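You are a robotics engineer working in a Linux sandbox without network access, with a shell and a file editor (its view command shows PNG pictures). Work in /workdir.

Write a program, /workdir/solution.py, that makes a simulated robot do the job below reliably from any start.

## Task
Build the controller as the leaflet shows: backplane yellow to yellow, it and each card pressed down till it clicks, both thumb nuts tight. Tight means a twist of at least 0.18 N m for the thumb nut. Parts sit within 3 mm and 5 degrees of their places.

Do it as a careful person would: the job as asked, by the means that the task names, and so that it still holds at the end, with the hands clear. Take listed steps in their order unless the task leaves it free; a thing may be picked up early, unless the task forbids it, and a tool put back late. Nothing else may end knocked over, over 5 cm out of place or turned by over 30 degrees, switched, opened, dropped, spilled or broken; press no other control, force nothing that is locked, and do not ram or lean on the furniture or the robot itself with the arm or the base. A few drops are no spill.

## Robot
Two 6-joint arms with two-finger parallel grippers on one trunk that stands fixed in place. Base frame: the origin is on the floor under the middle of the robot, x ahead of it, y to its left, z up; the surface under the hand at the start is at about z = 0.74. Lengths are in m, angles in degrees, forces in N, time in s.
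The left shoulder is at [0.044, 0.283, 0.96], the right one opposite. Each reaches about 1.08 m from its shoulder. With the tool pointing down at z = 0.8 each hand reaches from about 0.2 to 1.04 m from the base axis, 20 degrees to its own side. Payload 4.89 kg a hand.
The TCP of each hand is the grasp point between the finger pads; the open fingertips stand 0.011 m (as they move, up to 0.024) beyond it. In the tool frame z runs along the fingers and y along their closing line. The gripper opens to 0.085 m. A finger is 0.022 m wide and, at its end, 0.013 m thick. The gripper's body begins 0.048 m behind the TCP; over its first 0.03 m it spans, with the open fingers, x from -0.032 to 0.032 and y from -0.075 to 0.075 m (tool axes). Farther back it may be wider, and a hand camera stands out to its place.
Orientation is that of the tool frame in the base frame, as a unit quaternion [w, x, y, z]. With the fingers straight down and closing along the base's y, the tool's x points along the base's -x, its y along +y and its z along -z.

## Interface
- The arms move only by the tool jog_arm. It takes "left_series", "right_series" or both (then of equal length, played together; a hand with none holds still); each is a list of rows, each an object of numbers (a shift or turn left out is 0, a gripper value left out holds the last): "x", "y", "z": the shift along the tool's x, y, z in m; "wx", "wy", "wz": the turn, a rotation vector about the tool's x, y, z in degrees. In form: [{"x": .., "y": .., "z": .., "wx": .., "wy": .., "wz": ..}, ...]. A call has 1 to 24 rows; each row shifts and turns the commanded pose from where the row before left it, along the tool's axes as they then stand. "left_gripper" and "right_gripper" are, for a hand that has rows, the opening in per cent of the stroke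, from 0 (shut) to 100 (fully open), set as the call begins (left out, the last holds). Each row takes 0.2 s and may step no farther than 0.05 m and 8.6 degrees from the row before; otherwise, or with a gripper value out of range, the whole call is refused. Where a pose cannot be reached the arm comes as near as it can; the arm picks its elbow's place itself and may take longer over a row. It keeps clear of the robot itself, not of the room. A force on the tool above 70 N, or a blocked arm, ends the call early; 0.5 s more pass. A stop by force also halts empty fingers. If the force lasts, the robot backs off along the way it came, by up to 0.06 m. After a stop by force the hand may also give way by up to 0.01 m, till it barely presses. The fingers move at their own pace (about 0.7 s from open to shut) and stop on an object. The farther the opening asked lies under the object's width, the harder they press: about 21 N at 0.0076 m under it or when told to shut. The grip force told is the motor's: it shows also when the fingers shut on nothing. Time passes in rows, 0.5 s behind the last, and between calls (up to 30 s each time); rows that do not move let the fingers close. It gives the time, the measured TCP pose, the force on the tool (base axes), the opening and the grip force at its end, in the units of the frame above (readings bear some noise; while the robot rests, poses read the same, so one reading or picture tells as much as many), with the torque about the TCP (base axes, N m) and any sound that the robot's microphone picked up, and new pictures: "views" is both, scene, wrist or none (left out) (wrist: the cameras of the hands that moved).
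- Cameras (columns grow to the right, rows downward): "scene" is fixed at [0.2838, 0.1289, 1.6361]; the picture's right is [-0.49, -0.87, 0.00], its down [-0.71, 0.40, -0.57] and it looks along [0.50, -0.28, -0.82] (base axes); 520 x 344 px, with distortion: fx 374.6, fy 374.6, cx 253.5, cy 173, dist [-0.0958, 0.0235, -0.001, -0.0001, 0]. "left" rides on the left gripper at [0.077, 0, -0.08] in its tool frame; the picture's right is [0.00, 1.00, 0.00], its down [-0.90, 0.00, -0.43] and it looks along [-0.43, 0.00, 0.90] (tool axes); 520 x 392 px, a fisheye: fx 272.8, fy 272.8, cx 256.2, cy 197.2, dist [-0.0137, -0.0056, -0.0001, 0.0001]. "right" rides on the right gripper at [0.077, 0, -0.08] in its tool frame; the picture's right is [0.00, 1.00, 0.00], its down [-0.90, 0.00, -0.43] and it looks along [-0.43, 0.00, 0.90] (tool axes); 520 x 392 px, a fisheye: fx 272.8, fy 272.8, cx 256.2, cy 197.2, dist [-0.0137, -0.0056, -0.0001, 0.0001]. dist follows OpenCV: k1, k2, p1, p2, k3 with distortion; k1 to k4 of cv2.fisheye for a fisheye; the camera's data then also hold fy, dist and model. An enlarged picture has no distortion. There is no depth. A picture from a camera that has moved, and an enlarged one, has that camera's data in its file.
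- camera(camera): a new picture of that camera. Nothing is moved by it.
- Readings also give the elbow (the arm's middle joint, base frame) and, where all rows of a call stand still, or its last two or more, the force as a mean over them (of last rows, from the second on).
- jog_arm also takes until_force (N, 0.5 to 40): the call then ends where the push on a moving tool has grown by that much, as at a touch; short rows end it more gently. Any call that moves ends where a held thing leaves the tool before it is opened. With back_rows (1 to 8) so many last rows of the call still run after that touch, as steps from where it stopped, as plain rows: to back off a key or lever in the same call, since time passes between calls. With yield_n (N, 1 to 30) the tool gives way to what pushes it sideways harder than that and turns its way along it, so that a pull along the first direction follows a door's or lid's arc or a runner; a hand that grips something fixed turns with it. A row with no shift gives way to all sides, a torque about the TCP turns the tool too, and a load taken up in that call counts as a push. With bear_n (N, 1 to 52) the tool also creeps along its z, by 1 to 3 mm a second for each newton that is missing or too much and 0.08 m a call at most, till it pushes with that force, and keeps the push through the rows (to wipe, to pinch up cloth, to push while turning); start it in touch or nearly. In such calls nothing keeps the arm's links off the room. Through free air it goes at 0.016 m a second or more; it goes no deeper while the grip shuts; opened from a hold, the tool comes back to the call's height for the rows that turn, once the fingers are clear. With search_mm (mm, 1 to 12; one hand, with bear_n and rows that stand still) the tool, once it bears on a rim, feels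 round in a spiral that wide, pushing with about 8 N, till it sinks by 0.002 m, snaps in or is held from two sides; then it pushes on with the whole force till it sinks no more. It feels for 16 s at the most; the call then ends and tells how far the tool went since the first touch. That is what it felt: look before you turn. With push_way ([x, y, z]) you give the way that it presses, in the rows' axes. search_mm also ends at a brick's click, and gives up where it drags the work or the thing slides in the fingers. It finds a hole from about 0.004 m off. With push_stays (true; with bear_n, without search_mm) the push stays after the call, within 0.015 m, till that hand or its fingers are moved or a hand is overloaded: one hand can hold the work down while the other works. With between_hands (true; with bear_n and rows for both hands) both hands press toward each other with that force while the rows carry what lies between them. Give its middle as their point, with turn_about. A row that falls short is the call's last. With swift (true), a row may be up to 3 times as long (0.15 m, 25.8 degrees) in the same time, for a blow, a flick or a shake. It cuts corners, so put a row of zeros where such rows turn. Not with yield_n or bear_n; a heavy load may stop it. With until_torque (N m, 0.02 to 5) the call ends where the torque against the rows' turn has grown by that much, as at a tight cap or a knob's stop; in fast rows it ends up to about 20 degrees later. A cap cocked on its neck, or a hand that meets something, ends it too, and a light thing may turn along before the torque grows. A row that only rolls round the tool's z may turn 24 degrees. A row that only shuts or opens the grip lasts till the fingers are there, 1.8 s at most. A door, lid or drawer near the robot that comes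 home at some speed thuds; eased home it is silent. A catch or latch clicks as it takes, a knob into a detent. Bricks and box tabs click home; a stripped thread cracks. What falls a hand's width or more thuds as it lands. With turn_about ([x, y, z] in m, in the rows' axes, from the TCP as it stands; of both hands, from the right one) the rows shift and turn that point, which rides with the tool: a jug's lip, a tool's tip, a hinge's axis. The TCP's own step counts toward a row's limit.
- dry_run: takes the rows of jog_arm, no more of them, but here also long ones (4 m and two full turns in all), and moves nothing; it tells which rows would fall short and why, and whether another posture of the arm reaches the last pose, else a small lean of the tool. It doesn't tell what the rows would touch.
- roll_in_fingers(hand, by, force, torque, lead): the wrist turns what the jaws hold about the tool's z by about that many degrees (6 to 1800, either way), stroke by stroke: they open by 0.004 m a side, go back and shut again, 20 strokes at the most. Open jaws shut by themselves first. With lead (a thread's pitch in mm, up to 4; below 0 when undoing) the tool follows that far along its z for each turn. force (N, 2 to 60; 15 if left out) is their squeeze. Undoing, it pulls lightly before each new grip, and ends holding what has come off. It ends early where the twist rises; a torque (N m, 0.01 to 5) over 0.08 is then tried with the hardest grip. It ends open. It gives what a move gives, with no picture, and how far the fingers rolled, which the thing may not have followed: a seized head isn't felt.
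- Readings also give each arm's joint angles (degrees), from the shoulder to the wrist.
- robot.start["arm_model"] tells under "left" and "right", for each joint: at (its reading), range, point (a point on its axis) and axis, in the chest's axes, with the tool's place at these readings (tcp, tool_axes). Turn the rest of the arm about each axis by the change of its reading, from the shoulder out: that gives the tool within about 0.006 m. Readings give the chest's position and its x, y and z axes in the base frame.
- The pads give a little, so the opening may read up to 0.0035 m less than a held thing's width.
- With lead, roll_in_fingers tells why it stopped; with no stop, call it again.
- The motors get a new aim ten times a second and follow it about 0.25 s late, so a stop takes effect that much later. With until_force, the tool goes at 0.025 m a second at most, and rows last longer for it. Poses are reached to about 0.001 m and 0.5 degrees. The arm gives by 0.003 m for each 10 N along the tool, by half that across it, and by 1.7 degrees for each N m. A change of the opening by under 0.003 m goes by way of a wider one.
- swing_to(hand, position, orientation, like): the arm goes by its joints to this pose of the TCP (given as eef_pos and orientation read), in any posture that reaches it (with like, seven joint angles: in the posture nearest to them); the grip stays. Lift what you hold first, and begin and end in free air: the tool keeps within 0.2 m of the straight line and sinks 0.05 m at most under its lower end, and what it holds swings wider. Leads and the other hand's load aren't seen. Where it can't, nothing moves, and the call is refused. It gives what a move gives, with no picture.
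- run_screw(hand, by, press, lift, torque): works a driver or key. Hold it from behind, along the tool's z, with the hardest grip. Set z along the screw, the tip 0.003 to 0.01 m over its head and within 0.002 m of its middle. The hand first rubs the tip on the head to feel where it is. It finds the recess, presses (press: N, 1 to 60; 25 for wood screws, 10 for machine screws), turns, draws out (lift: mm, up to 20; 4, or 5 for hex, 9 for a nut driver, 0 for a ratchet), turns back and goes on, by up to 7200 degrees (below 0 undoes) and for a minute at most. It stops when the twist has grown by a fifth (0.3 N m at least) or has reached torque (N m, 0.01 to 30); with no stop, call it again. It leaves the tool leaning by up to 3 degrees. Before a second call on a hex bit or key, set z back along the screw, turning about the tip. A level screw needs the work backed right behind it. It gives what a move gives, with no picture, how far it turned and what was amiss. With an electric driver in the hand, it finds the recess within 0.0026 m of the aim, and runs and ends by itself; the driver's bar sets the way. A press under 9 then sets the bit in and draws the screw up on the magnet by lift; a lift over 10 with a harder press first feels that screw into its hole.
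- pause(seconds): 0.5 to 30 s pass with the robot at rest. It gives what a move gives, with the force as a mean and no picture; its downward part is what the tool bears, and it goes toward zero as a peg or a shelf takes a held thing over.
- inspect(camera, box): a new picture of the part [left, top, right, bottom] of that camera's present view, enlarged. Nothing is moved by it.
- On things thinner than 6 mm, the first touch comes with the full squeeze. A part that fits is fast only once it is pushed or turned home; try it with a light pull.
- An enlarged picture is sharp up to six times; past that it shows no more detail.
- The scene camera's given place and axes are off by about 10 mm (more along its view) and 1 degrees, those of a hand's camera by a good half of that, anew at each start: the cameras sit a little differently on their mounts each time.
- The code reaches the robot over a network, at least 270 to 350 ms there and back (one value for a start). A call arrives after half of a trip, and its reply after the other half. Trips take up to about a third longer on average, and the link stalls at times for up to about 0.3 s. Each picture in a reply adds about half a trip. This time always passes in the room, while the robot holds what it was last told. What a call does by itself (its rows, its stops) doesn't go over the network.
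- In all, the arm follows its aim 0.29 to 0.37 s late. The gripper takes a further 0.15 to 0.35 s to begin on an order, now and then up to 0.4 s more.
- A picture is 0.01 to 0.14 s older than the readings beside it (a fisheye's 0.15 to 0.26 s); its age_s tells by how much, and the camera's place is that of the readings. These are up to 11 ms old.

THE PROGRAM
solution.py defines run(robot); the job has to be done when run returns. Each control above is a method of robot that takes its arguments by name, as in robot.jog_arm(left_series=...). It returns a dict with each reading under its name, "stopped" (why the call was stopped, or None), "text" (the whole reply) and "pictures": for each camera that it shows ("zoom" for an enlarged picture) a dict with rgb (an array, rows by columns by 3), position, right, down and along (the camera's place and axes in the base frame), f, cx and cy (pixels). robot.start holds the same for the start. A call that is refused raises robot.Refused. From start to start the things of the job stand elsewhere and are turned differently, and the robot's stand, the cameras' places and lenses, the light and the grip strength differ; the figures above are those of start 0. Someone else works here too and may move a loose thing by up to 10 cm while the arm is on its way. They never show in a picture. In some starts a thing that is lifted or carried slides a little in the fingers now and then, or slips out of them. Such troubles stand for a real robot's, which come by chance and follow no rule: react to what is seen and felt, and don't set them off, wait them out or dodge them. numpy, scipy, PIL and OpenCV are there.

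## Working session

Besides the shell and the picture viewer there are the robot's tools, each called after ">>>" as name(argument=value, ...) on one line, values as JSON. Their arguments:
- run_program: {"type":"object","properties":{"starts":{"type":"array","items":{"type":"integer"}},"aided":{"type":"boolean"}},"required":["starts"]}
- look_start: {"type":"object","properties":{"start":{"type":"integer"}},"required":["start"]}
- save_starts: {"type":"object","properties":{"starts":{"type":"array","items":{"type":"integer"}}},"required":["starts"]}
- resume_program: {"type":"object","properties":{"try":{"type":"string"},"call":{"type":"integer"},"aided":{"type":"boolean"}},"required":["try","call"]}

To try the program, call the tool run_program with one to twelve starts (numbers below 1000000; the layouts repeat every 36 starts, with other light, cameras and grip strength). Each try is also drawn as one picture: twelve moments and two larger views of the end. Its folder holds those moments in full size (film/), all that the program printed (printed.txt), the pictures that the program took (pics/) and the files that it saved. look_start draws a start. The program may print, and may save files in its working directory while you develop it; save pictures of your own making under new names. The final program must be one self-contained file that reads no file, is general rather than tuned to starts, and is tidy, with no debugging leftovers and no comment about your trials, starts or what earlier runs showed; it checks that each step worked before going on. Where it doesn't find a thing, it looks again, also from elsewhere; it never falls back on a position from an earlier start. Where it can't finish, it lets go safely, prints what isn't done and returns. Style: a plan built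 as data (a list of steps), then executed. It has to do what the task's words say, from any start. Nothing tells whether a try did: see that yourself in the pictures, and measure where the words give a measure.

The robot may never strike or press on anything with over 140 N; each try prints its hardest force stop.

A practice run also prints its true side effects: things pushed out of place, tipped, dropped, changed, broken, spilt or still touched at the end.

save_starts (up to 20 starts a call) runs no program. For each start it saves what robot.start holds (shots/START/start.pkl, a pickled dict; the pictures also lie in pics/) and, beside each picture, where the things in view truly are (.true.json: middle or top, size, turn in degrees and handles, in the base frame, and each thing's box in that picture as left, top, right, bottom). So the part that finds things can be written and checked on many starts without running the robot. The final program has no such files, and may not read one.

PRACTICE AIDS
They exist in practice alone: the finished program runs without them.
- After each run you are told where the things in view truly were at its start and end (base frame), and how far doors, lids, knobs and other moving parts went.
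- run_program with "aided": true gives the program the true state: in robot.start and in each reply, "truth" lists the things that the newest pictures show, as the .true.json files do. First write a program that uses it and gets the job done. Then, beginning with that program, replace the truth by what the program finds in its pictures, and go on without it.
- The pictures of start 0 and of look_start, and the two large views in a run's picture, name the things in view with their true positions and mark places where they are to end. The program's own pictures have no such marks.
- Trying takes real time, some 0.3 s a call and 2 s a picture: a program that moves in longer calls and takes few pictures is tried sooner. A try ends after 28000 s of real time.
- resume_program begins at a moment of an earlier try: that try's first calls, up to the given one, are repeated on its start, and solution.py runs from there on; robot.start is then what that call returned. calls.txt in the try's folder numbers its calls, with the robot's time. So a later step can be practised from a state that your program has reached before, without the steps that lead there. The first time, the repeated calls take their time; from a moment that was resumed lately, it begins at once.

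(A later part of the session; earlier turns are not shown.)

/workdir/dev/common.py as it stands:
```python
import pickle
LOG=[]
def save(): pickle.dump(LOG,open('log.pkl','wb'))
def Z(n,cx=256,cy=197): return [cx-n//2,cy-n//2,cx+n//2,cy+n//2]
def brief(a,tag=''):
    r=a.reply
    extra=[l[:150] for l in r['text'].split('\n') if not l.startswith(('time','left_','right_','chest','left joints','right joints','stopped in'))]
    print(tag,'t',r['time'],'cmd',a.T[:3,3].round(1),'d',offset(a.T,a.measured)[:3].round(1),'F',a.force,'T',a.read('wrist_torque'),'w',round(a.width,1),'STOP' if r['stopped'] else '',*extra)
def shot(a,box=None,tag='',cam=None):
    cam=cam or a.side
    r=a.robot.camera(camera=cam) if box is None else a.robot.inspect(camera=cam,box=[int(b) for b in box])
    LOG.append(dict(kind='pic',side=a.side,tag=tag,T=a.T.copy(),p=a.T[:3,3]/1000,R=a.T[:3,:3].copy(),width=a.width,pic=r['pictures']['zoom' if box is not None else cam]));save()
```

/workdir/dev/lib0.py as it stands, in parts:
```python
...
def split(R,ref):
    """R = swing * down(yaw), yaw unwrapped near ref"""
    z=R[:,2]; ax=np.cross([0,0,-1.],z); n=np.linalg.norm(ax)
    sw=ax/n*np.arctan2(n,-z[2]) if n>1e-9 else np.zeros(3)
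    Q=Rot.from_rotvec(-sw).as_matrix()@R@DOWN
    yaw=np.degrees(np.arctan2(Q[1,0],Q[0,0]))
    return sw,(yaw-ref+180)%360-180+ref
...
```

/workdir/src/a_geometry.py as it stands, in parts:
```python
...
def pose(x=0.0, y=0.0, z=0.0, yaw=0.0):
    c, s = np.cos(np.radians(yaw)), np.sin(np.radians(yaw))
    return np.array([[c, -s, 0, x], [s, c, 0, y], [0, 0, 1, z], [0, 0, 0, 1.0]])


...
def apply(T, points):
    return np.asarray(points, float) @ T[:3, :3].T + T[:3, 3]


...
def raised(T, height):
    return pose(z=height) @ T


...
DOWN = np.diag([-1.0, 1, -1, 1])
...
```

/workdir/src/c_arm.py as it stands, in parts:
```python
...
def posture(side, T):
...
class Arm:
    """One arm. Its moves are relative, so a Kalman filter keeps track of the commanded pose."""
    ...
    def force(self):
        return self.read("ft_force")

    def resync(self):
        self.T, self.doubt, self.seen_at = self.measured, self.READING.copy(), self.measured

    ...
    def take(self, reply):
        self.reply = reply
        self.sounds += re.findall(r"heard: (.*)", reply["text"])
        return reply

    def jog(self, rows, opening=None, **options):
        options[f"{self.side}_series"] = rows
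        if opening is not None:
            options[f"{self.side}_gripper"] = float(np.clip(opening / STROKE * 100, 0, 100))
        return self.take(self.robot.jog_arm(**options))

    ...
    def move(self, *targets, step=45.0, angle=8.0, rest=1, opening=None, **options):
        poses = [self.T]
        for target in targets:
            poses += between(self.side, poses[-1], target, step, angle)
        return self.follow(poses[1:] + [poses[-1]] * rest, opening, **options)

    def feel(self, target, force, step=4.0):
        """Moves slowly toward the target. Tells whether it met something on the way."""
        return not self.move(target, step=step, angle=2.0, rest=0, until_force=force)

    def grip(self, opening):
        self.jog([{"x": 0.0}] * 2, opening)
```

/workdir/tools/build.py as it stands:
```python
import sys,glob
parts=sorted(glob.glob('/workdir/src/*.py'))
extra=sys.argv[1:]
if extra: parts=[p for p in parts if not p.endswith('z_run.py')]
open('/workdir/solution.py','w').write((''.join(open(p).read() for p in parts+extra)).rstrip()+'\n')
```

>>> resume_program(try="013_start0", call=132)

```text
start 0: the program ran to its end; ended at 259 s after 15 calls; force stops 0; side effects: cc card0 is still touched; picture: runs/014_start0/film.png
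truly, at the start (base frame, m): card cage middle [0.712, -0.15, 0.799], turned 119.0 degrees; fan cassette middle [0.86, -0.405, 0.792], turned -90.0 degrees; air filter middle [0.86, -0.355, 0.792], turned -90.0 degrees; retaining bar middle [0.885, -0.136, 0.745], turned 103.0 degrees; backplane middle [0.705, -0.486, 0.746], turned -53.0 degrees; red plug-in card middle [0.74, 0.129, 0.788], turned -90.0 degrees; blue plug-in card middle [0.74, 0.234, 0.788], turned -90.0 degrees; white plug-in card middle [0.74, 0.064, 0.788], turned -90.0 degrees; green plug-in card middle [0.74, 0.2, 0.788], turned -90.0 degrees; green plug-in card middle [0.74, 0.098, 0.788], turned -90.0 degrees; yellow plug-in card middle [0.74, 0.164, 0.788], turned -90.0 degrees; thumb nut middle [0.907, 0.066, 0.747], turned 131.0 degrees; thumb nut middle [0.994, 0.095, 0.747], turned -70.0 degrees
truly, at the end (base frame, m): card cage middle [0.713, -0.151, 0.799], turned 119.0 degrees; fan cassette middle [0.86, -0.405, 0.792], turned -90.0 degrees; air filter middle [0.86, -0.355, 0.792], turned -90.0 degrees; retaining bar middle [0.885, -0.136, 0.745], turned 103.0 degrees; backplane middle [0.727, -0.174, 0.758], turned 119.0 degrees; red plug-in card middle [0.76, -0.233, 0.799], turned 119.0 degrees; blue plug-in card middle [0.74, 0.234, 0.788], turned -90.0 degrees; white plug-in card middle [0.74, 0.064, 0.788], turned -90.0 degrees; green plug-in card middle [0.74, 0.2, 0.788], turned -90.0 degrees; green plug-in card middle [0.74, 0.098, 0.788], turned -90.0 degrees; yellow plug-in card middle [0.74, 0.164, 0.788], turned -90.0 degrees; thumb nut middle [0.907, 0.066, 0.747], turned 131.0 degrees; thumb nut middle [0.994, 0.095, 0.747], turned -70.0 degrees; leaflet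 middle [1.1, -0.251, 0.873], turned -74.0 degrees
push t 239.1 cmd [ 758.7 -236.4  859.3] d [-0.7 -0.3  0.7] F [ 0.2 -0.9 -0.7] T [-0.03  0.01  0.01] w 12.0 
push t 240.7 cmd [ 758.7 -236.4  858.6] d [0.2 0.1 0.5] F [ 0.1  0.4 -0.7] T [-0.02  0.    0.03] w 12.0 
push t 242.3 cmd [ 758.7 -236.4  857.9] d [0.3 0.  0.8] F [-0.5 -0.2  1.5] T [0.08 0.04 0.02] w 12.0 
push t 243.8 cmd [ 758.7 -236.4  857.2] d [0.3 0.  1.4] F [-0.2 -0.4  3. ] T [ 0.09 -0.01  0.06] w 12.0 
push t 245.4 cmd [ 758.9 -236.5  856.8] d [ 0.4 -0.1  0.6] F [ 0.6 -1.7  2.4] T [0.06 0.02 0.02] w 12.0 
push t 246.9 cmd [ 758.9 -236.5  856.1] d [ 0.4 -0.2  1.3] F [ 0.6 -0.6  2.9] T [0.06 0.04 0.04] w 12.0 
push t 248.5 cmd [ 758.9 -236.5  855.4] d [ 0.5 -0.2  1.9] F [ 0.5 -0.1  4.4] T [0.05 0.08 0.03] w 12.0 
push t 250.0 cmd [ 758.9 -236.5  854.7] d [ 0.6 -0.2  2.6] F [-0.3  0.   7.3] T [0.06 0.04 0.02] w 12.0 
push t 251.6 cmd [ 758.9 -236.5  854. ] d [ 0.7 -0.2  3.3] F [-0.7 -0.9  9.2] T [ 0.05  0.07 -0.02] w 12.0 
push t 253.1 cmd [ 758.9 -236.5  853.3] d [ 0.8 -0.2  4. ] F [-0.1 -0.2  8.4] T [0.06 0.1  0.08] w 12.0 
push t 254.6 cmd [ 758.9 -236.5  852.6] d [ 0.9 -0.2  4.7] F [-1.1 -0.9 11. ] T [0.02 0.07 0.03] w 12.0 
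push t 256.2 cmd [ 758.9 -236.5  851.9] d [ 0.7 -0.1  5.3] F [-0.5 -1.8 12. ] T [-0.03  0.1   0.03] w 12.0 
push t 257.8 cmd [ 758.9 -236.5  851.2] d [ 0.7 -0.   6. ] F [ 0.  -2.  12.1] T [-0.03  0.1   0.03] w 12.0 
push t 259.3 cmd [ 758.9 -236.5  850.5] d [ 0.6 -0.   6.7] F [ 0.1 -1.9 13.9] T [-0.04  0.08  0.04] w 12.0
```

```bash
cd /workdir; cat > /tmp/e2.py <<'E'
def run(robot):
    R=Arm(robot,'right')
    C=pose(713,-151,740,119)
    R.move(raised(R.T,6),step=2);R.grip(15);R.move(raised(R.T,60));R.move(raised(R.T,30),opening=0)
    P=C@pose(-14,-2,22.6+24,-90)@DOWN
    R.move(raised(P,120));R.move(raised(P,30));R.move(raised(P,4),step=10)
    for k in range(12):
        R.move(raised(R.T,-1),rest=2);brief(R,'push')
        if R.force[2]>20:break
    R.move(raised(P,120))
E
python3 tools/build.py dev/common.py /tmp/e2.py; tail -1 runs/014_start0/calls.txt
```

```text
147 259.3 s jog_arm
```

>>> resume_program(try="014_start0", call=147)

```text
start 0: the program ran to its end; ended at 293 s after 20 calls; force stops 0; side effects: none; picture: runs/015_start0/film.png
truly, at the start (base frame, m): card cage middle [0.712, -0.15, 0.799], turned 119.0 degrees; fan cassette middle [0.86, -0.405, 0.792], turned -90.0 degrees; air filter middle [0.86, -0.355, 0.792], turned -90.0 degrees; retaining bar middle [0.885, -0.136, 0.745], turned 103.0 degrees; backplane middle [0.705, -0.486, 0.746], turned -53.0 degrees; red plug-in card middle [0.74, 0.129, 0.788], turned -90.0 degrees; blue plug-in card middle [0.74, 0.234, 0.788], turned -90.0 degrees; white plug-in card middle [0.74, 0.064, 0.788], turned -90.0 degrees; green plug-in card middle [0.74, 0.2, 0.788], turned -90.0 degrees; green plug-in card middle [0.74, 0.098, 0.788], turned -90.0 degrees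; yellow plug-in card middle [0.74, 0.164, 0.788], turned -90.0 degrees; thumb nut middle [0.907, 0.066, 0.747], turned 131.0 degrees; thumb nut middle [0.994, 0.095, 0.747], turned -70.0 degrees
truly, at the end (base frame, m): card cage middle [0.713, -0.151, 0.799], turned 119.0 degrees; fan cassette middle [0.86, -0.405, 0.792], turned -90.0 degrees; air filter middle [0.86, -0.355, 0.792], turned -90.0 degrees; retaining bar middle [0.885, -0.136, 0.745], turned 103.0 degrees; backplane middle [0.727, -0.175, 0.757], turned 119.0 degrees; red plug-in card middle [0.759, -0.234, 0.799], turned 119.0 degrees; blue plug-in card middle [0.74, 0.234, 0.788], turned -90.0 degrees; white plug-in card middle [0.74, 0.064, 0.788], turned -90.0 degrees; green plug-in card middle [0.74, 0.2, 0.788], turned -90.0 degrees; green plug-in card middle [0.74, 0.098, 0.788], turned -90.0 degrees; yellow plug-in card middle [0.74, 0.164, 0.788], turned -90.0 degrees; thumb nut middle [0.907, 0.066, 0.747], turned 131.0 degrees; thumb nut middle [0.994, 0.095, 0.747], turned -70.0 degrees; leaflet middle [1.1, -0.251, 0.873], turned -74.0 degrees
push t 273.8 cmd [ 721.4 -162.4  789.7] d [-0.8  0.2  0.3] F [-0.1  0.   0.1] T [ 0.01  0.03 -0.02] w 0.0 
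push t 275.4 cmd [ 721.3 -162.3  788.8] d [-0.4  0.3  0. ] F [ 1.2 -0.2  0.5] T [0.01 0.02 0.  ] w 0.0 
push t 276.9 cmd [ 721.3 -162.3  787.8] d [ 0.  -0.5  0.9] F [-0.2  0.6  0.8] T [-0.01 -0.02 -0.01] w 0.0 
push t 278.5 cmd [ 721.3 -162.3  786.8] d [ 0.  -0.5  1.5] F [ 0.1 -0.9  2.4] T [ 0.    0.03 -0.03] w 0.0 
push t 280.0 cmd [ 721.3 -162.3  785.8] d [-0.5 -1.4  1.2] F [-0.8 -1.1  2.8] T [ 0.   -0.01 -0.03] w 0.0  heard: snap
push t 281.6 cmd [ 721.3 -162.3  784.8] d [-0.6 -1.4  2.2] F [-0.5 -1.4  5.2] T [0.05 0.01 0.02] w 0.0 
push t 283.2 cmd [ 721.3 -162.3  783.8] d [-0.6 -1.5  3.2] F [-1.7 -1.3  7. ] T [0.05 0.01 0.02] w 0.0 
push t 284.8 cmd [ 721.3 -162.3  782.8] d [-0.5 -1.5  4.1] F [-2.1 -0.5 10. ] T [0.05 0.06 0.02] w 0.0 
push t 286.4 cmd [ 721.3 -162.3  781.8] d [-0.5 -1.5  5.1] F [-3.5 -0.5 11.3] T [0.01 0.06 0.06] w 0.0 
push t 287.9 cmd [ 721.3 -162.3  780.8] d [-0.5 -1.5  6.1] F [-3.8 -0.6 13.8] T [0.08 0.05 0.04] w 0.0 
push t 289.4 cmd [ 721.3 -162.3  779.8] d [-0.5 -1.6  7.1] F [-4.5 -2.4 16. ] T [0.02 0.14 0.07] w 0.0 
push t 291.0 cmd [ 721.3 -162.3  778.8] d [-0.5 -1.6  8.1] F [-5.1 -1.6 17.5] T [0.05 0.09 0.08] w 0.0
```

```bash
cd /workdir
cat > /tmp/e2.py <<'E'
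def run(robot):
    R=Arm(robot,'right')
    C=pose(713,-151,740,119)
    R.move(raised(R.T,40))
    for name,y,slot,gy,w in (('filter',-355,104,24,8),('fan',-405,78,0,12)):
        part=pose(860,y,745,-90)
        G=pose(0,gy,94-12+24,-90)@DOWN
        if not posture('right',part@G).possible or not posture('right',C@pose(slot,0,6)@G).possible: print('flip');G=G@pose(yaw=180)
        print(posture('right',part@G).roll,posture('right',C@G).roll)
        R.move(raised(part@G,100),opening=26);R.move(raised(part@G,20));R.feel(part@G,8);R.grip(0);brief(R,'shut')
        R.move(raised(part@G,50),step=15);R.move(raised(part@G,120));brief(R,'lift')
        S=C@pose(slot,0,6)@G
        R.move(raised(S,120));R.move(raised(S,60));shot(R,Z(300),'held')
        print(R.feel(raised(S,6),6));brief(R,'in')
        for k in range(10):
            R.move(raised(R.T,-1),rest=2)
            if R.sounds or R.force[2]>2:brief(R,'push')
            if R.force[2]>8:break
        R.move(raised(R.T,2.5));R.grip(w+4);R.move(raised(S,120))
    bar=pose(885,-136,740,103);G=pose(0,0,1+24,-90)@DOWN@pose(yaw=90)
    R.move(raised(bar@G,170),opening=32);R.move(raised(bar@G,30));R.feel(bar@G,5);R.grip(0);brief(R,'shut')
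    R.move(raised(bar@G,140));brief(R,'lift');S=C@pose(0,0,101)@G
    R.move(raised(S,39));R.move(raised(S,22));shot(R,None,'bar');print(R.feel(raised(S,-4),5,step=2));brief(R,'bar down')
    R.grip(30);R.move(raised(S,100));shot(R,Z(300),'bar')
    save()
    for (x,y),s in (((907,66),124),):
        L=Arm(robot,'left');R.move(pose(500,-500,1050)@DOWN)
        nut=pose(x,y,740+1.5+23.6,0)@DOWN
        L.move(raised(nut,150),opening=45);L.move(raised(nut,30));L.feel(nut,5);L.grip(0);brief(L,'shut');L.move(raised(nut,150))
        S=pose(*apply(C,[s,0,118+1.5+23.6]),0)@DOWN
        L.move(raised(S,40));L.move(raised(S,6));shot(L,Z(300),'nut')
        print(L.feel(raised(S,-6),4,step=1.5));brief(L,'on stud')
E
python3 tools/build.py dev/common.py /tmp/e2.py; tail -1 runs/015_start0/calls.txt
```

```text
167 292.7 s jog_arm
```

>>> resume_program(try="015_start0", call=167)

```text
start 0: the program crashed; ended at 406 s after 57 calls; force stops 0; side effects: none; picture: runs/016_start0/film.png
truly, at the start (base frame, m): card cage middle [0.712, -0.15, 0.799], turned 119.0 degrees; fan cassette middle [0.86, -0.405, 0.792], turned -90.0 degrees; air filter middle [0.86, -0.355, 0.792], turned -90.0 degrees; retaining bar middle [0.885, -0.136, 0.745], turned 103.0 degrees; backplane middle [0.705, -0.486, 0.746], turned -53.0 degrees; red plug-in card middle [0.74, 0.129, 0.788], turned -90.0 degrees; blue plug-in card middle [0.74, 0.234, 0.788], turned -90.0 degrees; white plug-in card middle [0.74, 0.064, 0.788], turned -90.0 degrees; green plug-in card middle [0.74, 0.2, 0.788], turned -90.0 degrees; green plug-in card middle [0.74, 0.098, 0.788], turned -90.0 degrees; yellow plug-in card middle [0.74, 0.164, 0.788], turned -90.0 degrees; thumb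 nut middle [0.907, 0.066, 0.747], turned 131.0 degrees; thumb nut middle [0.994, 0.095, 0.747], turned -70.0 degrees
truly, at the end (base frame, m): card cage middle [0.713, -0.15, 0.799], turned 119.0 degrees; fan cassette middle [0.676, -0.082, 0.795], turned 119.0 degrees; air filter middle [0.663, -0.06, 0.795], turned 119.0 degrees; retaining bar middle [0.714, -0.151, 0.847], turned 119.0 degrees; backplane middle [0.727, -0.175, 0.757], turned 119.0 degrees; red plug-in card middle [0.759, -0.234, 0.799], turned 119.0 degrees; blue plug-in card middle [0.74, 0.234, 0.788], turned -90.0 degrees; white plug-in card middle [0.74, 0.064, 0.788], turned -90.0 degrees; green plug-in card middle [0.74, 0.2, 0.788], turned -90.0 degrees; green plug-in card middle [0.74, 0.098, 0.788], turned -90.0 degrees; yellow plug-in card middle [0.74, 0.164, 0.788], turned -90.0 degrees; thumb nut middle [0.907, 0.066, 0.747], turned 131.0 degrees; thumb nut middle [0.994, 0.095, 0.747], turned -70.0 degrees; notebook middle [1.14, 0.32, 0.746], turned -82.0 degrees; leaflet middle [1.1, -0.251, 0.873], turned -74.0 degrees
487647287112 -161.83247530285243
shut t 300.7 cmd [ 883.9 -355.2  851.2] d [-0.  -0.5  0.5] F [ 1.  -0.1 -0.3] T [0.04 0.02 0.01] w 7.9 
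lift t 304.2 cmd [ 883.8 -355.3  970.9] d [-1.1 -1.6 -0.6] F [ 1.1 -0.1 -0.6] T [ 0.    0.   -0.02] w 7.9 
False
in t 315.1 cmd [641.5 -71.7 858. ] d [-0.2 -0.1  0.1] F [-0.7  0.6  0. ] T [ 0.    0.01 -0.01] w 7.9 
push t 322.9 cmd [641.6 -71.6 852.9] d [0.8 0.2 2.3] F [-0.9  0.1  4.5] T [ 0.01  0.04 -0.01] w 7.9 
push t 324.4 cmd [641.6 -71.6 851.9] d [0.9 0.2 3.3] F [-1.2 -0.2  6.7] T [-0.03  0.08  0.  ] w 7.9 
push t 326.0 cmd [641.6 -71.6 850.9] d [0.9 0.2 4.2] F [-1.8 -1.2  9.2] T [-0.03  0.03 -0.02] w 7.9 
flip
8.566614765513997 -162.4514579618478
shut t 341.1 cmd [ 860.1 -404.9  850.8] d [ 0.3  1.1 -1.5] F [ 1.5 -0.2  0.3] T [-0.04  0.    0.01] w 11.9 
lift t 344.6 cmd [ 860.  -405.   970.9] d [-0.2 -0.3 -0.4] F [ 0.4 -0.3 -0.6] T [ 0.02 -0.01 -0.02] w 11.9 
False
in t 355.7 cmd [675.2 -82.8 858. ] d [ 0.1 -0.3  0. ] F [-0.9  0.6 -1. ] T [ 0.01  0.03 -0.05] w 11.9 
push t 366.5 cmd [675.  -82.9 851. ] d [-0.8 -0.4  1.5] F [-3.9  0.   5.4] T [ 0.12  0.02 -0.07] w 11.9 
push t 368.0 cmd [675.  -82.9 850. ] d [-1.  -0.1  2.5] F [-4.3 -3.   6.7] T [ 0.03 -0.02 -0.02] w 11.9 
push t 369.6 cmd [675.  -82.9 849. ] d [-0.9 -0.3  3.5] F [-4.2 -0.9  9.2] T [ 0.07  0.   -0.07] w 11.9 
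shut t 384.4 cmd [ 885.1 -136.   765. ] d [ 0.8  0.  -0.4] F [-0.2 -0.1  0.3] T [ 0.03  0.01 -0.03] w 18.2 
lift t 386.4 cmd [ 885. -136.  905.] d [ 0.1  0.  -0.4] F [-0.8  0.3 -2.4] T [-0.03 -0.02 -0.05] w 18.2 
True
bar down t 393.8 cmd [ 713.  -151.   866.2] d [ 2.1  0.3 -0. ] F [ 0.7  0.3 -0.7] T [-0.01 -0.01  0.02] w 18.2 STOP
Traceback (most recent call last):
  File "solution.py", line 309, in run
    L.move(raised(nut,150),opening=45);L.move(raised(nut,30));L.feel(nut,5);L.grip(0);brief(L,'shut');L.move(raised(nut,150))
    ~~~~~~^^^^^^^^^^^^^^^^^^^^^^^^^^^^
  File "solution.py", line 259, in move
    return self.follow(poses[1:] + [poses[-1]] * rest, opening, **options)
           ~~~~~~~~~~~^^^^^^^^^^^^^^^^^^^^^^^^^^^^^^^^^^^^^^^^^^^^^^^^^^^^
  File "solution.py", line 241, in follow
    raise Trouble(f"the {self.side} arm was held up ({stop or 'out of reach'})")
<run_path>.Trouble: the left arm was held up (out of reach)
```

```bash
cd /workdir
cat > /tmp/e2.py <<'E'
def run(robot):
    C=pose(713,-150.5,740,119)
    (x,y),s=(907,66),124
    L=Arm(robot,'left')
    nut=pose(x,y,740+1.5+23.6,0)@DOWN
    L.move(pose(600,200,1000)@DOWN);L.move(pose(850,80,920)@DOWN,opening=45);L.move(pose(895,70,830)@DOWN);L.move(raised(nut,25));L.feel(nut,5);L.grip(0);brief(L,'shut');L.move(raised(nut,25));L.move(pose(895,70,830)@DOWN);L.move(pose(850,80,920)@DOWN)
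    S=pose(*apply(C,[s,0,118+23.6-1.5]),0)@DOWN
    L.move(raised(S,40));L.move(raised(S,6));shot(L,Z(300),'nut')
    print(L.feel(raised(S,-6),4,step=1.5));brief(L,'on stud')
    L.jog([{'x':0.}]*3,bear_n=5);brief(L,'bear')
    for k in range(3):
        r=L.take(robot.roll_in_fingers(hand='left',by=1800,lead=1.0,torque=0.3));brief(L,'roll');print([l for l in r['text'].split('\n') if not l.startswith(('left_','right_'))], {k:v for k,v in r.items() if not k.startswith(('left_','right_','text'))})
        if r['stopped'] or 'twist' in r['text']:break
    L.resync();shot(L,Z(300),'nut')
    L.move(raised(L.T,80))
E
python3 tools/build.py dev/common.py /tmp/e2.py; tail -2 runs/016_start0/calls.txt
```

```text
223 401.6 s jog_arm
224 405.6 s jog_arm
```

>>> resume_program(try="016_start0", call=223)

```text
start 0: the program ran to its end; ended at 625 s after 19 calls; force stops 0; side effects: none; picture: runs/017_start0/film.png
truly, at the start (base frame, m): card cage middle [0.712, -0.15, 0.799], turned 119.0 degrees; fan cassette middle [0.86, -0.405, 0.792], turned -90.0 degrees; air filter middle [0.86, -0.355, 0.792], turned -90.0 degrees; retaining bar middle [0.885, -0.136, 0.745], turned 103.0 degrees; backplane middle [0.705, -0.486, 0.746], turned -53.0 degrees; red plug-in card middle [0.74, 0.129, 0.788], turned -90.0 degrees; blue plug-in card middle [0.74, 0.234, 0.788], turned -90.0 degrees; white plug-in card middle [0.74, 0.064, 0.788], turned -90.0 degrees; green plug-in card middle [0.74, 0.2, 0.788], turned -90.0 degrees; green plug-in card middle [0.74, 0.098, 0.788], turned -90.0 degrees; yellow plug-in card middle [0.74, 0.164, 0.788], turned -90.0 degrees; thumb nut middle [0.907, 0.066, 0.747], turned 131.0 degrees; thumb nut middle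 [0.994, 0.095, 0.747], turned -70.0 degrees
truly, at the end (base frame, m): card cage middle [0.713, -0.149, 0.799], turned 119.0 degrees; fan cassette middle [0.675, -0.081, 0.795], turned 119.0 degrees; air filter middle [0.663, -0.059, 0.795], turned 119.0 degrees; retaining bar middle [0.713, -0.15, 0.847], turned 119.0 degrees; backplane middle [0.726, -0.174, 0.757], turned 119.0 degrees; red plug-in card middle [0.759, -0.233, 0.799], turned 119.0 degrees; blue plug-in card middle [0.74, 0.234, 0.788], turned -90.0 degrees; white plug-in card middle [0.74, 0.064, 0.788], turned -90.0 degrees; green plug-in card middle [0.74, 0.2, 0.788], turned -90.0 degrees; green plug-in card middle [0.74, 0.098, 0.788], turned -90.0 degrees; yellow plug-in card middle [0.74, 0.164, 0.788], turned -90.0 degrees; thumb nut middle [0.653, -0.041, 0.859], turned -74.0 degrees; thumb nut middle [0.994, 0.095, 0.747], turned -70.0 degrees
shut t 413.3 cmd [907.3  66.  765.1] d [ 0.9 -0.2 -0.3] F [-0.3  0.5  1.3] T [ 0.01 -0.03  0.01] w 26.6 
True
on stud t 423.6 cmd [652.9 -42.  883.7] d [ 0.4  0.3 -0. ] F [-0.9  0.2 -0.1] T [0.01 0.03 0.01] w 26.6 STOP
bear t 425.2 cmd [652.9 -42.  883.7] d [ 0.4  0.3 -0. ] F [-1.8  0.3  6.3] T [ 0.08  0.04 -0.01] w 26.6 
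roll t 490.1 cmd [652.9 -42.  883.7] d [-1.1 -0.8 -2.8] F [-0.7  0.1 -0.4] T [0.   0.01 0.01] w 40.3  fingers rolled: 1080.0 strokes: 7
['time: 490.1', 'chest position: [0.0006, 0.0007, 0.9609]', 'chest axes: [[1.0, 0.0, 0.0], [0.0, 1.0, 0.0], [0.0, 0.0, 1.0]]', 'fingers rolled: 1080.0', 'strokes: 7'] {'stopped': None, 'time': 490.1, 'chest position': [0.0006, 0.0007, 0.9609], 'chest axes': [[1.0, 0.0, 0.0], [0.0, 1.0, 0.0], [0.0, 0.0, 1.0]], 'fingers rolled': 1080.0, 'strokes': 7, 'pictures': {}}
roll t 552.3 cmd [652.9 -42.  883.7] d [ 0.2  0.1 -3.7] F [ 0.7 -0.9  0.2] T [ 0.03 -0.02  0.  ] w 40.3  fingers rolled: 900.0 strokes: 6
['time: 552.3', 'chest position: [0.0006, 0.0007, 0.9609]', 'chest axes: [[1.0, 0.0, 0.0], [0.0, 1.0, 0.0], [0.0, 0.0, 1.0]]', 'fingers rolled: 900.0', 'strokes: 6'] {'stopped': None, 'time': 552.3, 'chest position': [0.0006, 0.0007, 0.9609], 'chest axes': [[1.0, 0.0, 0.0], [0.0, 1.0, 0.0], [0.0, 0.0, 1.0]], 'fingers rolled': 900.0, 'strokes': 6, 'pictures': {}}
roll t 622.9 cmd [652.9 -42.  883.7] d [-1.2  0.2 -5.1] F [-0.6  0.6  0.1] T [0.01 0.01 0.01] w 39.9  fingers rolled: 900.0 strokes: 6
['time: 622.9', 'chest position: [0.0006, 0.0007, 0.9609]', 'chest axes: [[1.0, 0.0, 0.0], [0.0, 1.0, 0.0], [0.0, 0.0, 1.0]]', 'fingers rolled: 900.0', 'strokes: 6'] {'stopped': None, 'time': 622.9, 'chest position': [0.0006, 0.0007, 0.9609], 'chest axes': [[1.0, 0.0, 0.0], [0.0, 1.0, 0.0], [0.0, 0.0, 1.0]], 'fingers rolled': 900.0, 'strokes': 6, 'pictures': {}}
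```

```bash
cd /workdir && ls -la . src dev tools runs && cat src/a_geometry.py src/c_arm.py
```

```text
.:
total 56
drwxr-xr-x 10 agent agent  4096 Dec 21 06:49 .
drwxr-xr-x 22 root  root   4096 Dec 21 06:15 ..
drwxr-xr-x  3 agent agent  4096 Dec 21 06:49 dev
drwxr-xr-x  2 agent agent  4096 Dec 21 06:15 pics
drwxr-xr-x 16 agent agent  4096 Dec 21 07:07 runs
drwxr-xr-x 42 agent agent  4096 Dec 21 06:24 shots
-rw-r--r--  1 agent agent 10905 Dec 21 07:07 solution.py
drwxr-xr-x  2 agent agent  4096 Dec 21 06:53 src
drwxr-xr-x  3 agent agent  4096 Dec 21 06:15 start0
drwxr-xr-x  2 agent agent  4096 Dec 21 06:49 tools
drwxr-xr-x  2 agent agent  4096 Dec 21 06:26 v

dev:
total 36
drwxr-xr-x  3 agent agent 4096 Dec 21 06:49 .
drwxr-xr-x 10 agent agent 4096 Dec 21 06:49 ..
drwxr-xr-x  2 agent agent 4096 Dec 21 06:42 __pycache__
-rw-r--r--  1 agent agent  856 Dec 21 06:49 common.py
-rw-r--r--  1 agent agent 5711 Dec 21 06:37 fit0.py
-rw-r--r--  1 agent agent 4872 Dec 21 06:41 lib0.py
-rw-r--r--  1 agent agent  715 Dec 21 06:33 meas.py

runs:
total 64
drwxr-xr-x 16 agent agent 4096 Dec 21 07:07 .
drwxr-xr-x 10 agent agent 4096 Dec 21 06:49 ..
drwxr-xr-x  3 agent agent 4096 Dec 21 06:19 002_start1
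drwxr-xr-x  4 agent agent 4096 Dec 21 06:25 005_start0
drwxr-xr-x  4 agent agent 4096 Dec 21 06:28 006_start0
drwxr-xr-x  4 agent agent 4096 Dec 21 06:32 007_start0
drwxr-xr-x  4 agent agent 4096 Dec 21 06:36 008_start0
drwxr-xr-x  4 agent agent 4096 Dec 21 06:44 009_start0
drwxr-xr-x  4 agent agent 4096 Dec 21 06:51 010_start0
drwxr-xr-x  3 agent agent 4096 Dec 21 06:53 011_start0
drwxr-xr-x  4 agent agent 4096 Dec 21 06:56 012_start0
drwxr-xr-x  4 agent agent 4096 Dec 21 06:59 013_start0
drwxr-xr-x  3 agent agent 4096 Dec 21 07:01 014_start0
drwxr-xr-x  3 agent agent 4096 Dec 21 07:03 015_start0
drwxr-xr-x  4 agent agent 4096 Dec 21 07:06 016_start0
drwxr-xr-x  4 agent agent 4096 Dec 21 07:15 017_start0

src:
total 20
drwxr-xr-x  2 agent agent 4096 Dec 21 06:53 .
drwxr-xr-x 10 agent agent 4096 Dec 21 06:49 ..
-rw-r--r--  1 agent agent 2170 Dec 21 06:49 a_geometry.py
-rw-r--r--  1 agent agent 6873 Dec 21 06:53 c_arm.py

tools:
total 24
drwxr-xr-x  2 agent agent 4096 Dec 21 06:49 .
drwxr-xr-x 10 agent agent 4096 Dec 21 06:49 ..
-rw-r--r--  1 agent agent  246 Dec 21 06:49 build.py
-rw-r--r--  1 agent agent  437 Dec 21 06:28 logpics.py
-rw-r--r--  1 agent agent  632 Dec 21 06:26 mont.py
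-rw-r--r--  1 agent agent  849 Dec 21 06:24 tab.py
"""Builds the controller of the leaflet: backplane, six cards, filter, fan, bar and two thumb nuts.

Lengths are in mm and angles in degrees; poses are 4 x 4 matrices. Parts are found by fitting
their edges to the pictures of the hand cameras, which are calibrated on the cage first.
"""
import itertools
import re
from dataclasses import dataclass, field

import cv2
import numpy as np
from scipy.spatial.transform import Rotation

TABLE = 740.0
SIDES = ("right", "left")


class Trouble(Exception):
    """A step did not go as it should."""


# ---------------------------------------------------------------- poses

def pose(x=0.0, y=0.0, z=0.0, yaw=0.0):
    c, s = np.cos(np.radians(yaw)), np.sin(np.radians(yaw))
    return np.array([[c, -s, 0, x], [s, c, 0, y], [0, 0, 1, z], [0, 0, 0, 1.0]])


def turn(x=0.0, y=0.0, z=0.0):
    """The pose of a rotation vector."""
    T = np.eye(4)
    T[:3, :3] = cv2.Rodrigues(np.radians([float(x), float(y), float(z)]))[0]
    return T


def twist(v):
    """The pose of a shift and a rotation vector."""
    T = turn(*v[3:])
    T[:3, 3] = v[:3]
    return T


def untwist(T):
    return np.r_[T[:3, 3], Rotation.from_matrix(T[:3, :3]).as_rotvec(degrees=True)]


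def inv(T):
    out = np.eye(4)
    out[:3, :3] = T[:3, :3].T
    out[:3, 3] = -T[:3, :3].T @ T[:3, 3]
    return out


def apply(T, points):
    return np.asarray(points, float) @ T[:3, :3].T + T[:3, 3]


def nudged(T, v):
    """T shifted and turned about its own origin, along the base's axes."""
    out = turn(*v[3:]) @ T
    out[:3, 3] = T[:3, 3] + v[:3]
    return out


def offset(A, B):
    """The nudge that takes A to B."""
    spin = Rotation.from_matrix(B[:3, :3] @ A[:3, :3].T).as_rotvec(degrees=True)
    return np.r_[B[:3, 3] - A[:3, 3], spin]


def raised(T, height):
    return pose(z=height) @ T


def yaw_of(T):
    return np.degrees(np.arctan2(T[1, 0], T[0, 0]))


def tilt_of(T):
    return np.degrees(np.arccos(np.clip(T[2, 2], -1, 1)))


def wrap(angle):
    return (angle + 180) % 360 - 180


def norm(v):
    return float(np.linalg.norm(v))


DOWN = np.diag([-1.0, 1, -1, 1])
MOUNT = pose(77, 0, -80) @ turn(y=-25.5) @ pose(yaw=90)


# ---------------------------------------------------------------- arms

SHOULDER = {"left": np.array([60.0, 420, 960]), "right": np.array([60.0, -420, 960])}
UPPER_ARM, FOREARM, WRIST_SIDE, WRIST_LINK, HAND_LENGTH = 425.0, 392.0, 134.0, 100.0, 242.0
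STROKE = 85.0


def fingertip(opening):
    """How far the fingertips stand beyond the TCP."""
    return float(np.interp(opening, [0, 15, 26, 38, 51, 68, 85], [24, 24, 23.6, 22.7, 21.1, 17, 10.7]))


@dataclass
class Posture:
    """Where the arm's links lie for a pose of the tool, with the elbow up."""
    heading: float
    spare: float
    roll: float
    joints: np.ndarray

    @property
    def possible(self):
        return self.spare > 9 and abs(self.roll) < 170


def posture(side, T):
    inward = 1 if side == "right" else -1
    wrist = T[:3, 3] - HAND_LENGTH * T[:3, 2]
    away = wrist - SHOULDER[side]
    heading = np.arctan2(away[1], away[0]) - inward * np.arcsin(min(1, WRIST_SIDE / norm(away[:2])))
    ahead = np.array([np.cos(heading), np.sin(heading), 0])
    across = np.array([-ahead[1], ahead[0], 0])
    link = np.cross(T[:3, 2], across)
    link /= norm(link)
    knuckle = wrist - WRIST_LINK * link
    end = knuckle - inward * WRIST_SIDE * across
    span = end - SHOULDER[side]
    reach = norm(span)
    along = min(UPPER_ARM, (UPPER_ARM ** 2 - FOREARM ** 2 + reach ** 2) / (2 * reach))
    elbow = SHOULDER[side] + (span * along + np.cross(span, across) * np.sqrt(UPPER_ARM ** 2 - along ** 2)) / reach
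    roll = np.degrees(np.arctan2(-link @ T[:3, 1], -link @ T[:3, 0]))
    spare = min(UPPER_ARM + FOREARM - reach, reach - 230)
    return Posture(np.degrees(heading), spare, roll, np.array([wrist, knuckle, end, elbow]))


def lean_and_yaw(side, T):
    """A tool pose as a lean from the vertical and a yaw within the wrist's range."""
    axis = np.cross([0, 0, -1.0], T[:3, 2])
    lean = axis / max(norm(axis), 1e-12) * np.degrees(np.arctan2(norm(axis), -T[2, 2]))
    yaw = yaw_of(turn(*-lean) @ T @ DOWN)
    arm = posture(side, T)
    near = arm.heading + arm.roll
    return np.r_[lean, near + wrap(yaw - near)]


def between(side, A, B, step=45.0, angle=8.0):
    """Poses from A to B that never take the wrist through the end of its range."""
    a, b = lean_and_yaw(side, A), lean_and_yaw(side, B)
    count = int(np.ceil(max(norm(B[:3, 3] - A[:3, 3]) / step, 1.04 * norm(b - a) / angle, 1e-6)))
    poses = []
    for share in np.arange(1, count + 1) / count:
        v = a + (b - a) * share
        T = turn(*v[:3]) @ pose(yaw=v[3]) @ DOWN
        T[:3, 3] = A[:3, 3] + (B[:3, 3] - A[:3, 3]) * share
        poses.append(T)
    return poses


class Arm:
    """One arm. Its moves are relative, so a Kalman filter keeps track of the commanded pose."""

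    READING = np.diag([0.75 ** 2] * 3 + [0.18 ** 2] * 3)

    def __init__(self, robot, side):
        self.robot, self.side = robot, side
        self.reply = robot.start
        self.mount = MOUNT
        self.mount_doubt = np.diag([8.0 ** 2] * 3 + [0.8 ** 2] * 3)
        self.sounds = []
        self.resync()

    def read(self, name):
        return np.array(self.reply[f"{self.side}_{name}"], float)

    @property
    def measured(self):
        w, x, y, z = self.read("orientation")
        T = pose(*self.read("eef_pos") * 1000)
        T[:3, :3] = Rotation.from_quat([x, y, z, w]).as_matrix()
        return T

    @property
    def width(self):
        return float(self.read("width")) * 1000

    @property
    def force(self):
        return self.read("ft_force")

    def resync(self):
        self.T, self.doubt, self.seen_at = self.measured, self.READING.copy(), self.measured

    def advance(self, T):
        x, y, z = np.radians(T[:3, 3] - self.T[:3, 3])
        F = np.eye(6)
        F[:3, 3:] = [[0, z, -y], [-z, 0, x], [y, -x, 0]]
        self.T, self.doubt = T, F @ self.doubt @ F.T + self.READING * 1e-3

    def correct(self):
        """Takes in the newest reading, if it is a fresh one of an unloaded arm."""
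        if norm(self.force) > 3.5 or norm(offset(self.seen_at, self.measured)) < 2.5:
            return
        self.seen_at = self.measured
        error = offset(self.T, self.measured)
        if norm(error[:3]) > 5 or norm(error[3:]) > 1.5:
            return self.resync()
        gain = self.doubt @ np.linalg.inv(self.doubt + self.READING)
        self.T, self.doubt = nudged(self.T, gain @ error), self.doubt - gain @ self.doubt

    def take(self, reply):
        self.reply = reply
        self.sounds += re.findall(r"heard: (.*)", reply["text"])
        return reply

    def jog(self, rows, opening=None, **options):
        options[f"{self.side}_series"] = rows
        if opening is not None:
            options[f"{self.side}_gripper"] = float(np.clip(opening / STROKE * 100, 0, 100))
        return self.take(self.robot.jog_arm(**options))

    def follow(self, poses, opening=None, **options):
        """Goes through the poses, one a row. Tells whether it got to the last."""
        steps = [untwist(inv(A) @ B) for A, B in zip([self.T] + poses, poses)]
        while steps:
            chunk, steps = steps[:24], steps[24:]
            rows = [dict(zip(("x", "y", "z", "wx", "wy", "wz"), map(float, np.r_[v[:3] / 1000, v[3:]])))
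                    for v in chunk]
            track = list(itertools.accumulate(map(twist, chunk), np.matmul, initial=self.T))
            reply = self.jog(rows, opening, **options)
            stop = reply["stopped"] or ""
            if "as was asked" in stop and "row's line" in stop:
                row = int(re.search(r"row (\d+)", stop).group(1))
                self.stop_between(track[max(0, row - 3)], track[row])
                return False
            if stop or "out of reach" in reply["text"]:
                self.resync()
                raise Trouble(f"the {self.side} arm was held up ({stop or 'out of reach'})")
            self.advance(track[-1])
        self.correct()
        return True

    def stop_between(self, A, B):
        way = offset(A, B)
        length = norm(way[:3])
        if length < 0.1:
            return self.resync()
        line = np.r_[way[:3] / length, 0, 0, 0]
        self.advance(nudged(A, way * (offset(A, self.measured) @ line) / length))
        self.doubt += np.outer(line, line) * 1.0

    def move(self, *targets, step=45.0, angle=8.0, rest=1, opening=None, **options):
        poses = [self.T]
        for target in targets:
            poses += between(self.side, poses[-1], target, step, angle)
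        return self.follow(poses[1:] + [poses[-1]] * rest, opening, **options)

    def feel(self, target, force, step=4.0):
        """Moves slowly toward the target. Tells whether it met something on the way."""
        return not self.move(target, step=step, angle=2.0, rest=0, until_force=force)

    def grip(self, opening):
        self.jog([{"x": 0.0}] * 2, opening)
```

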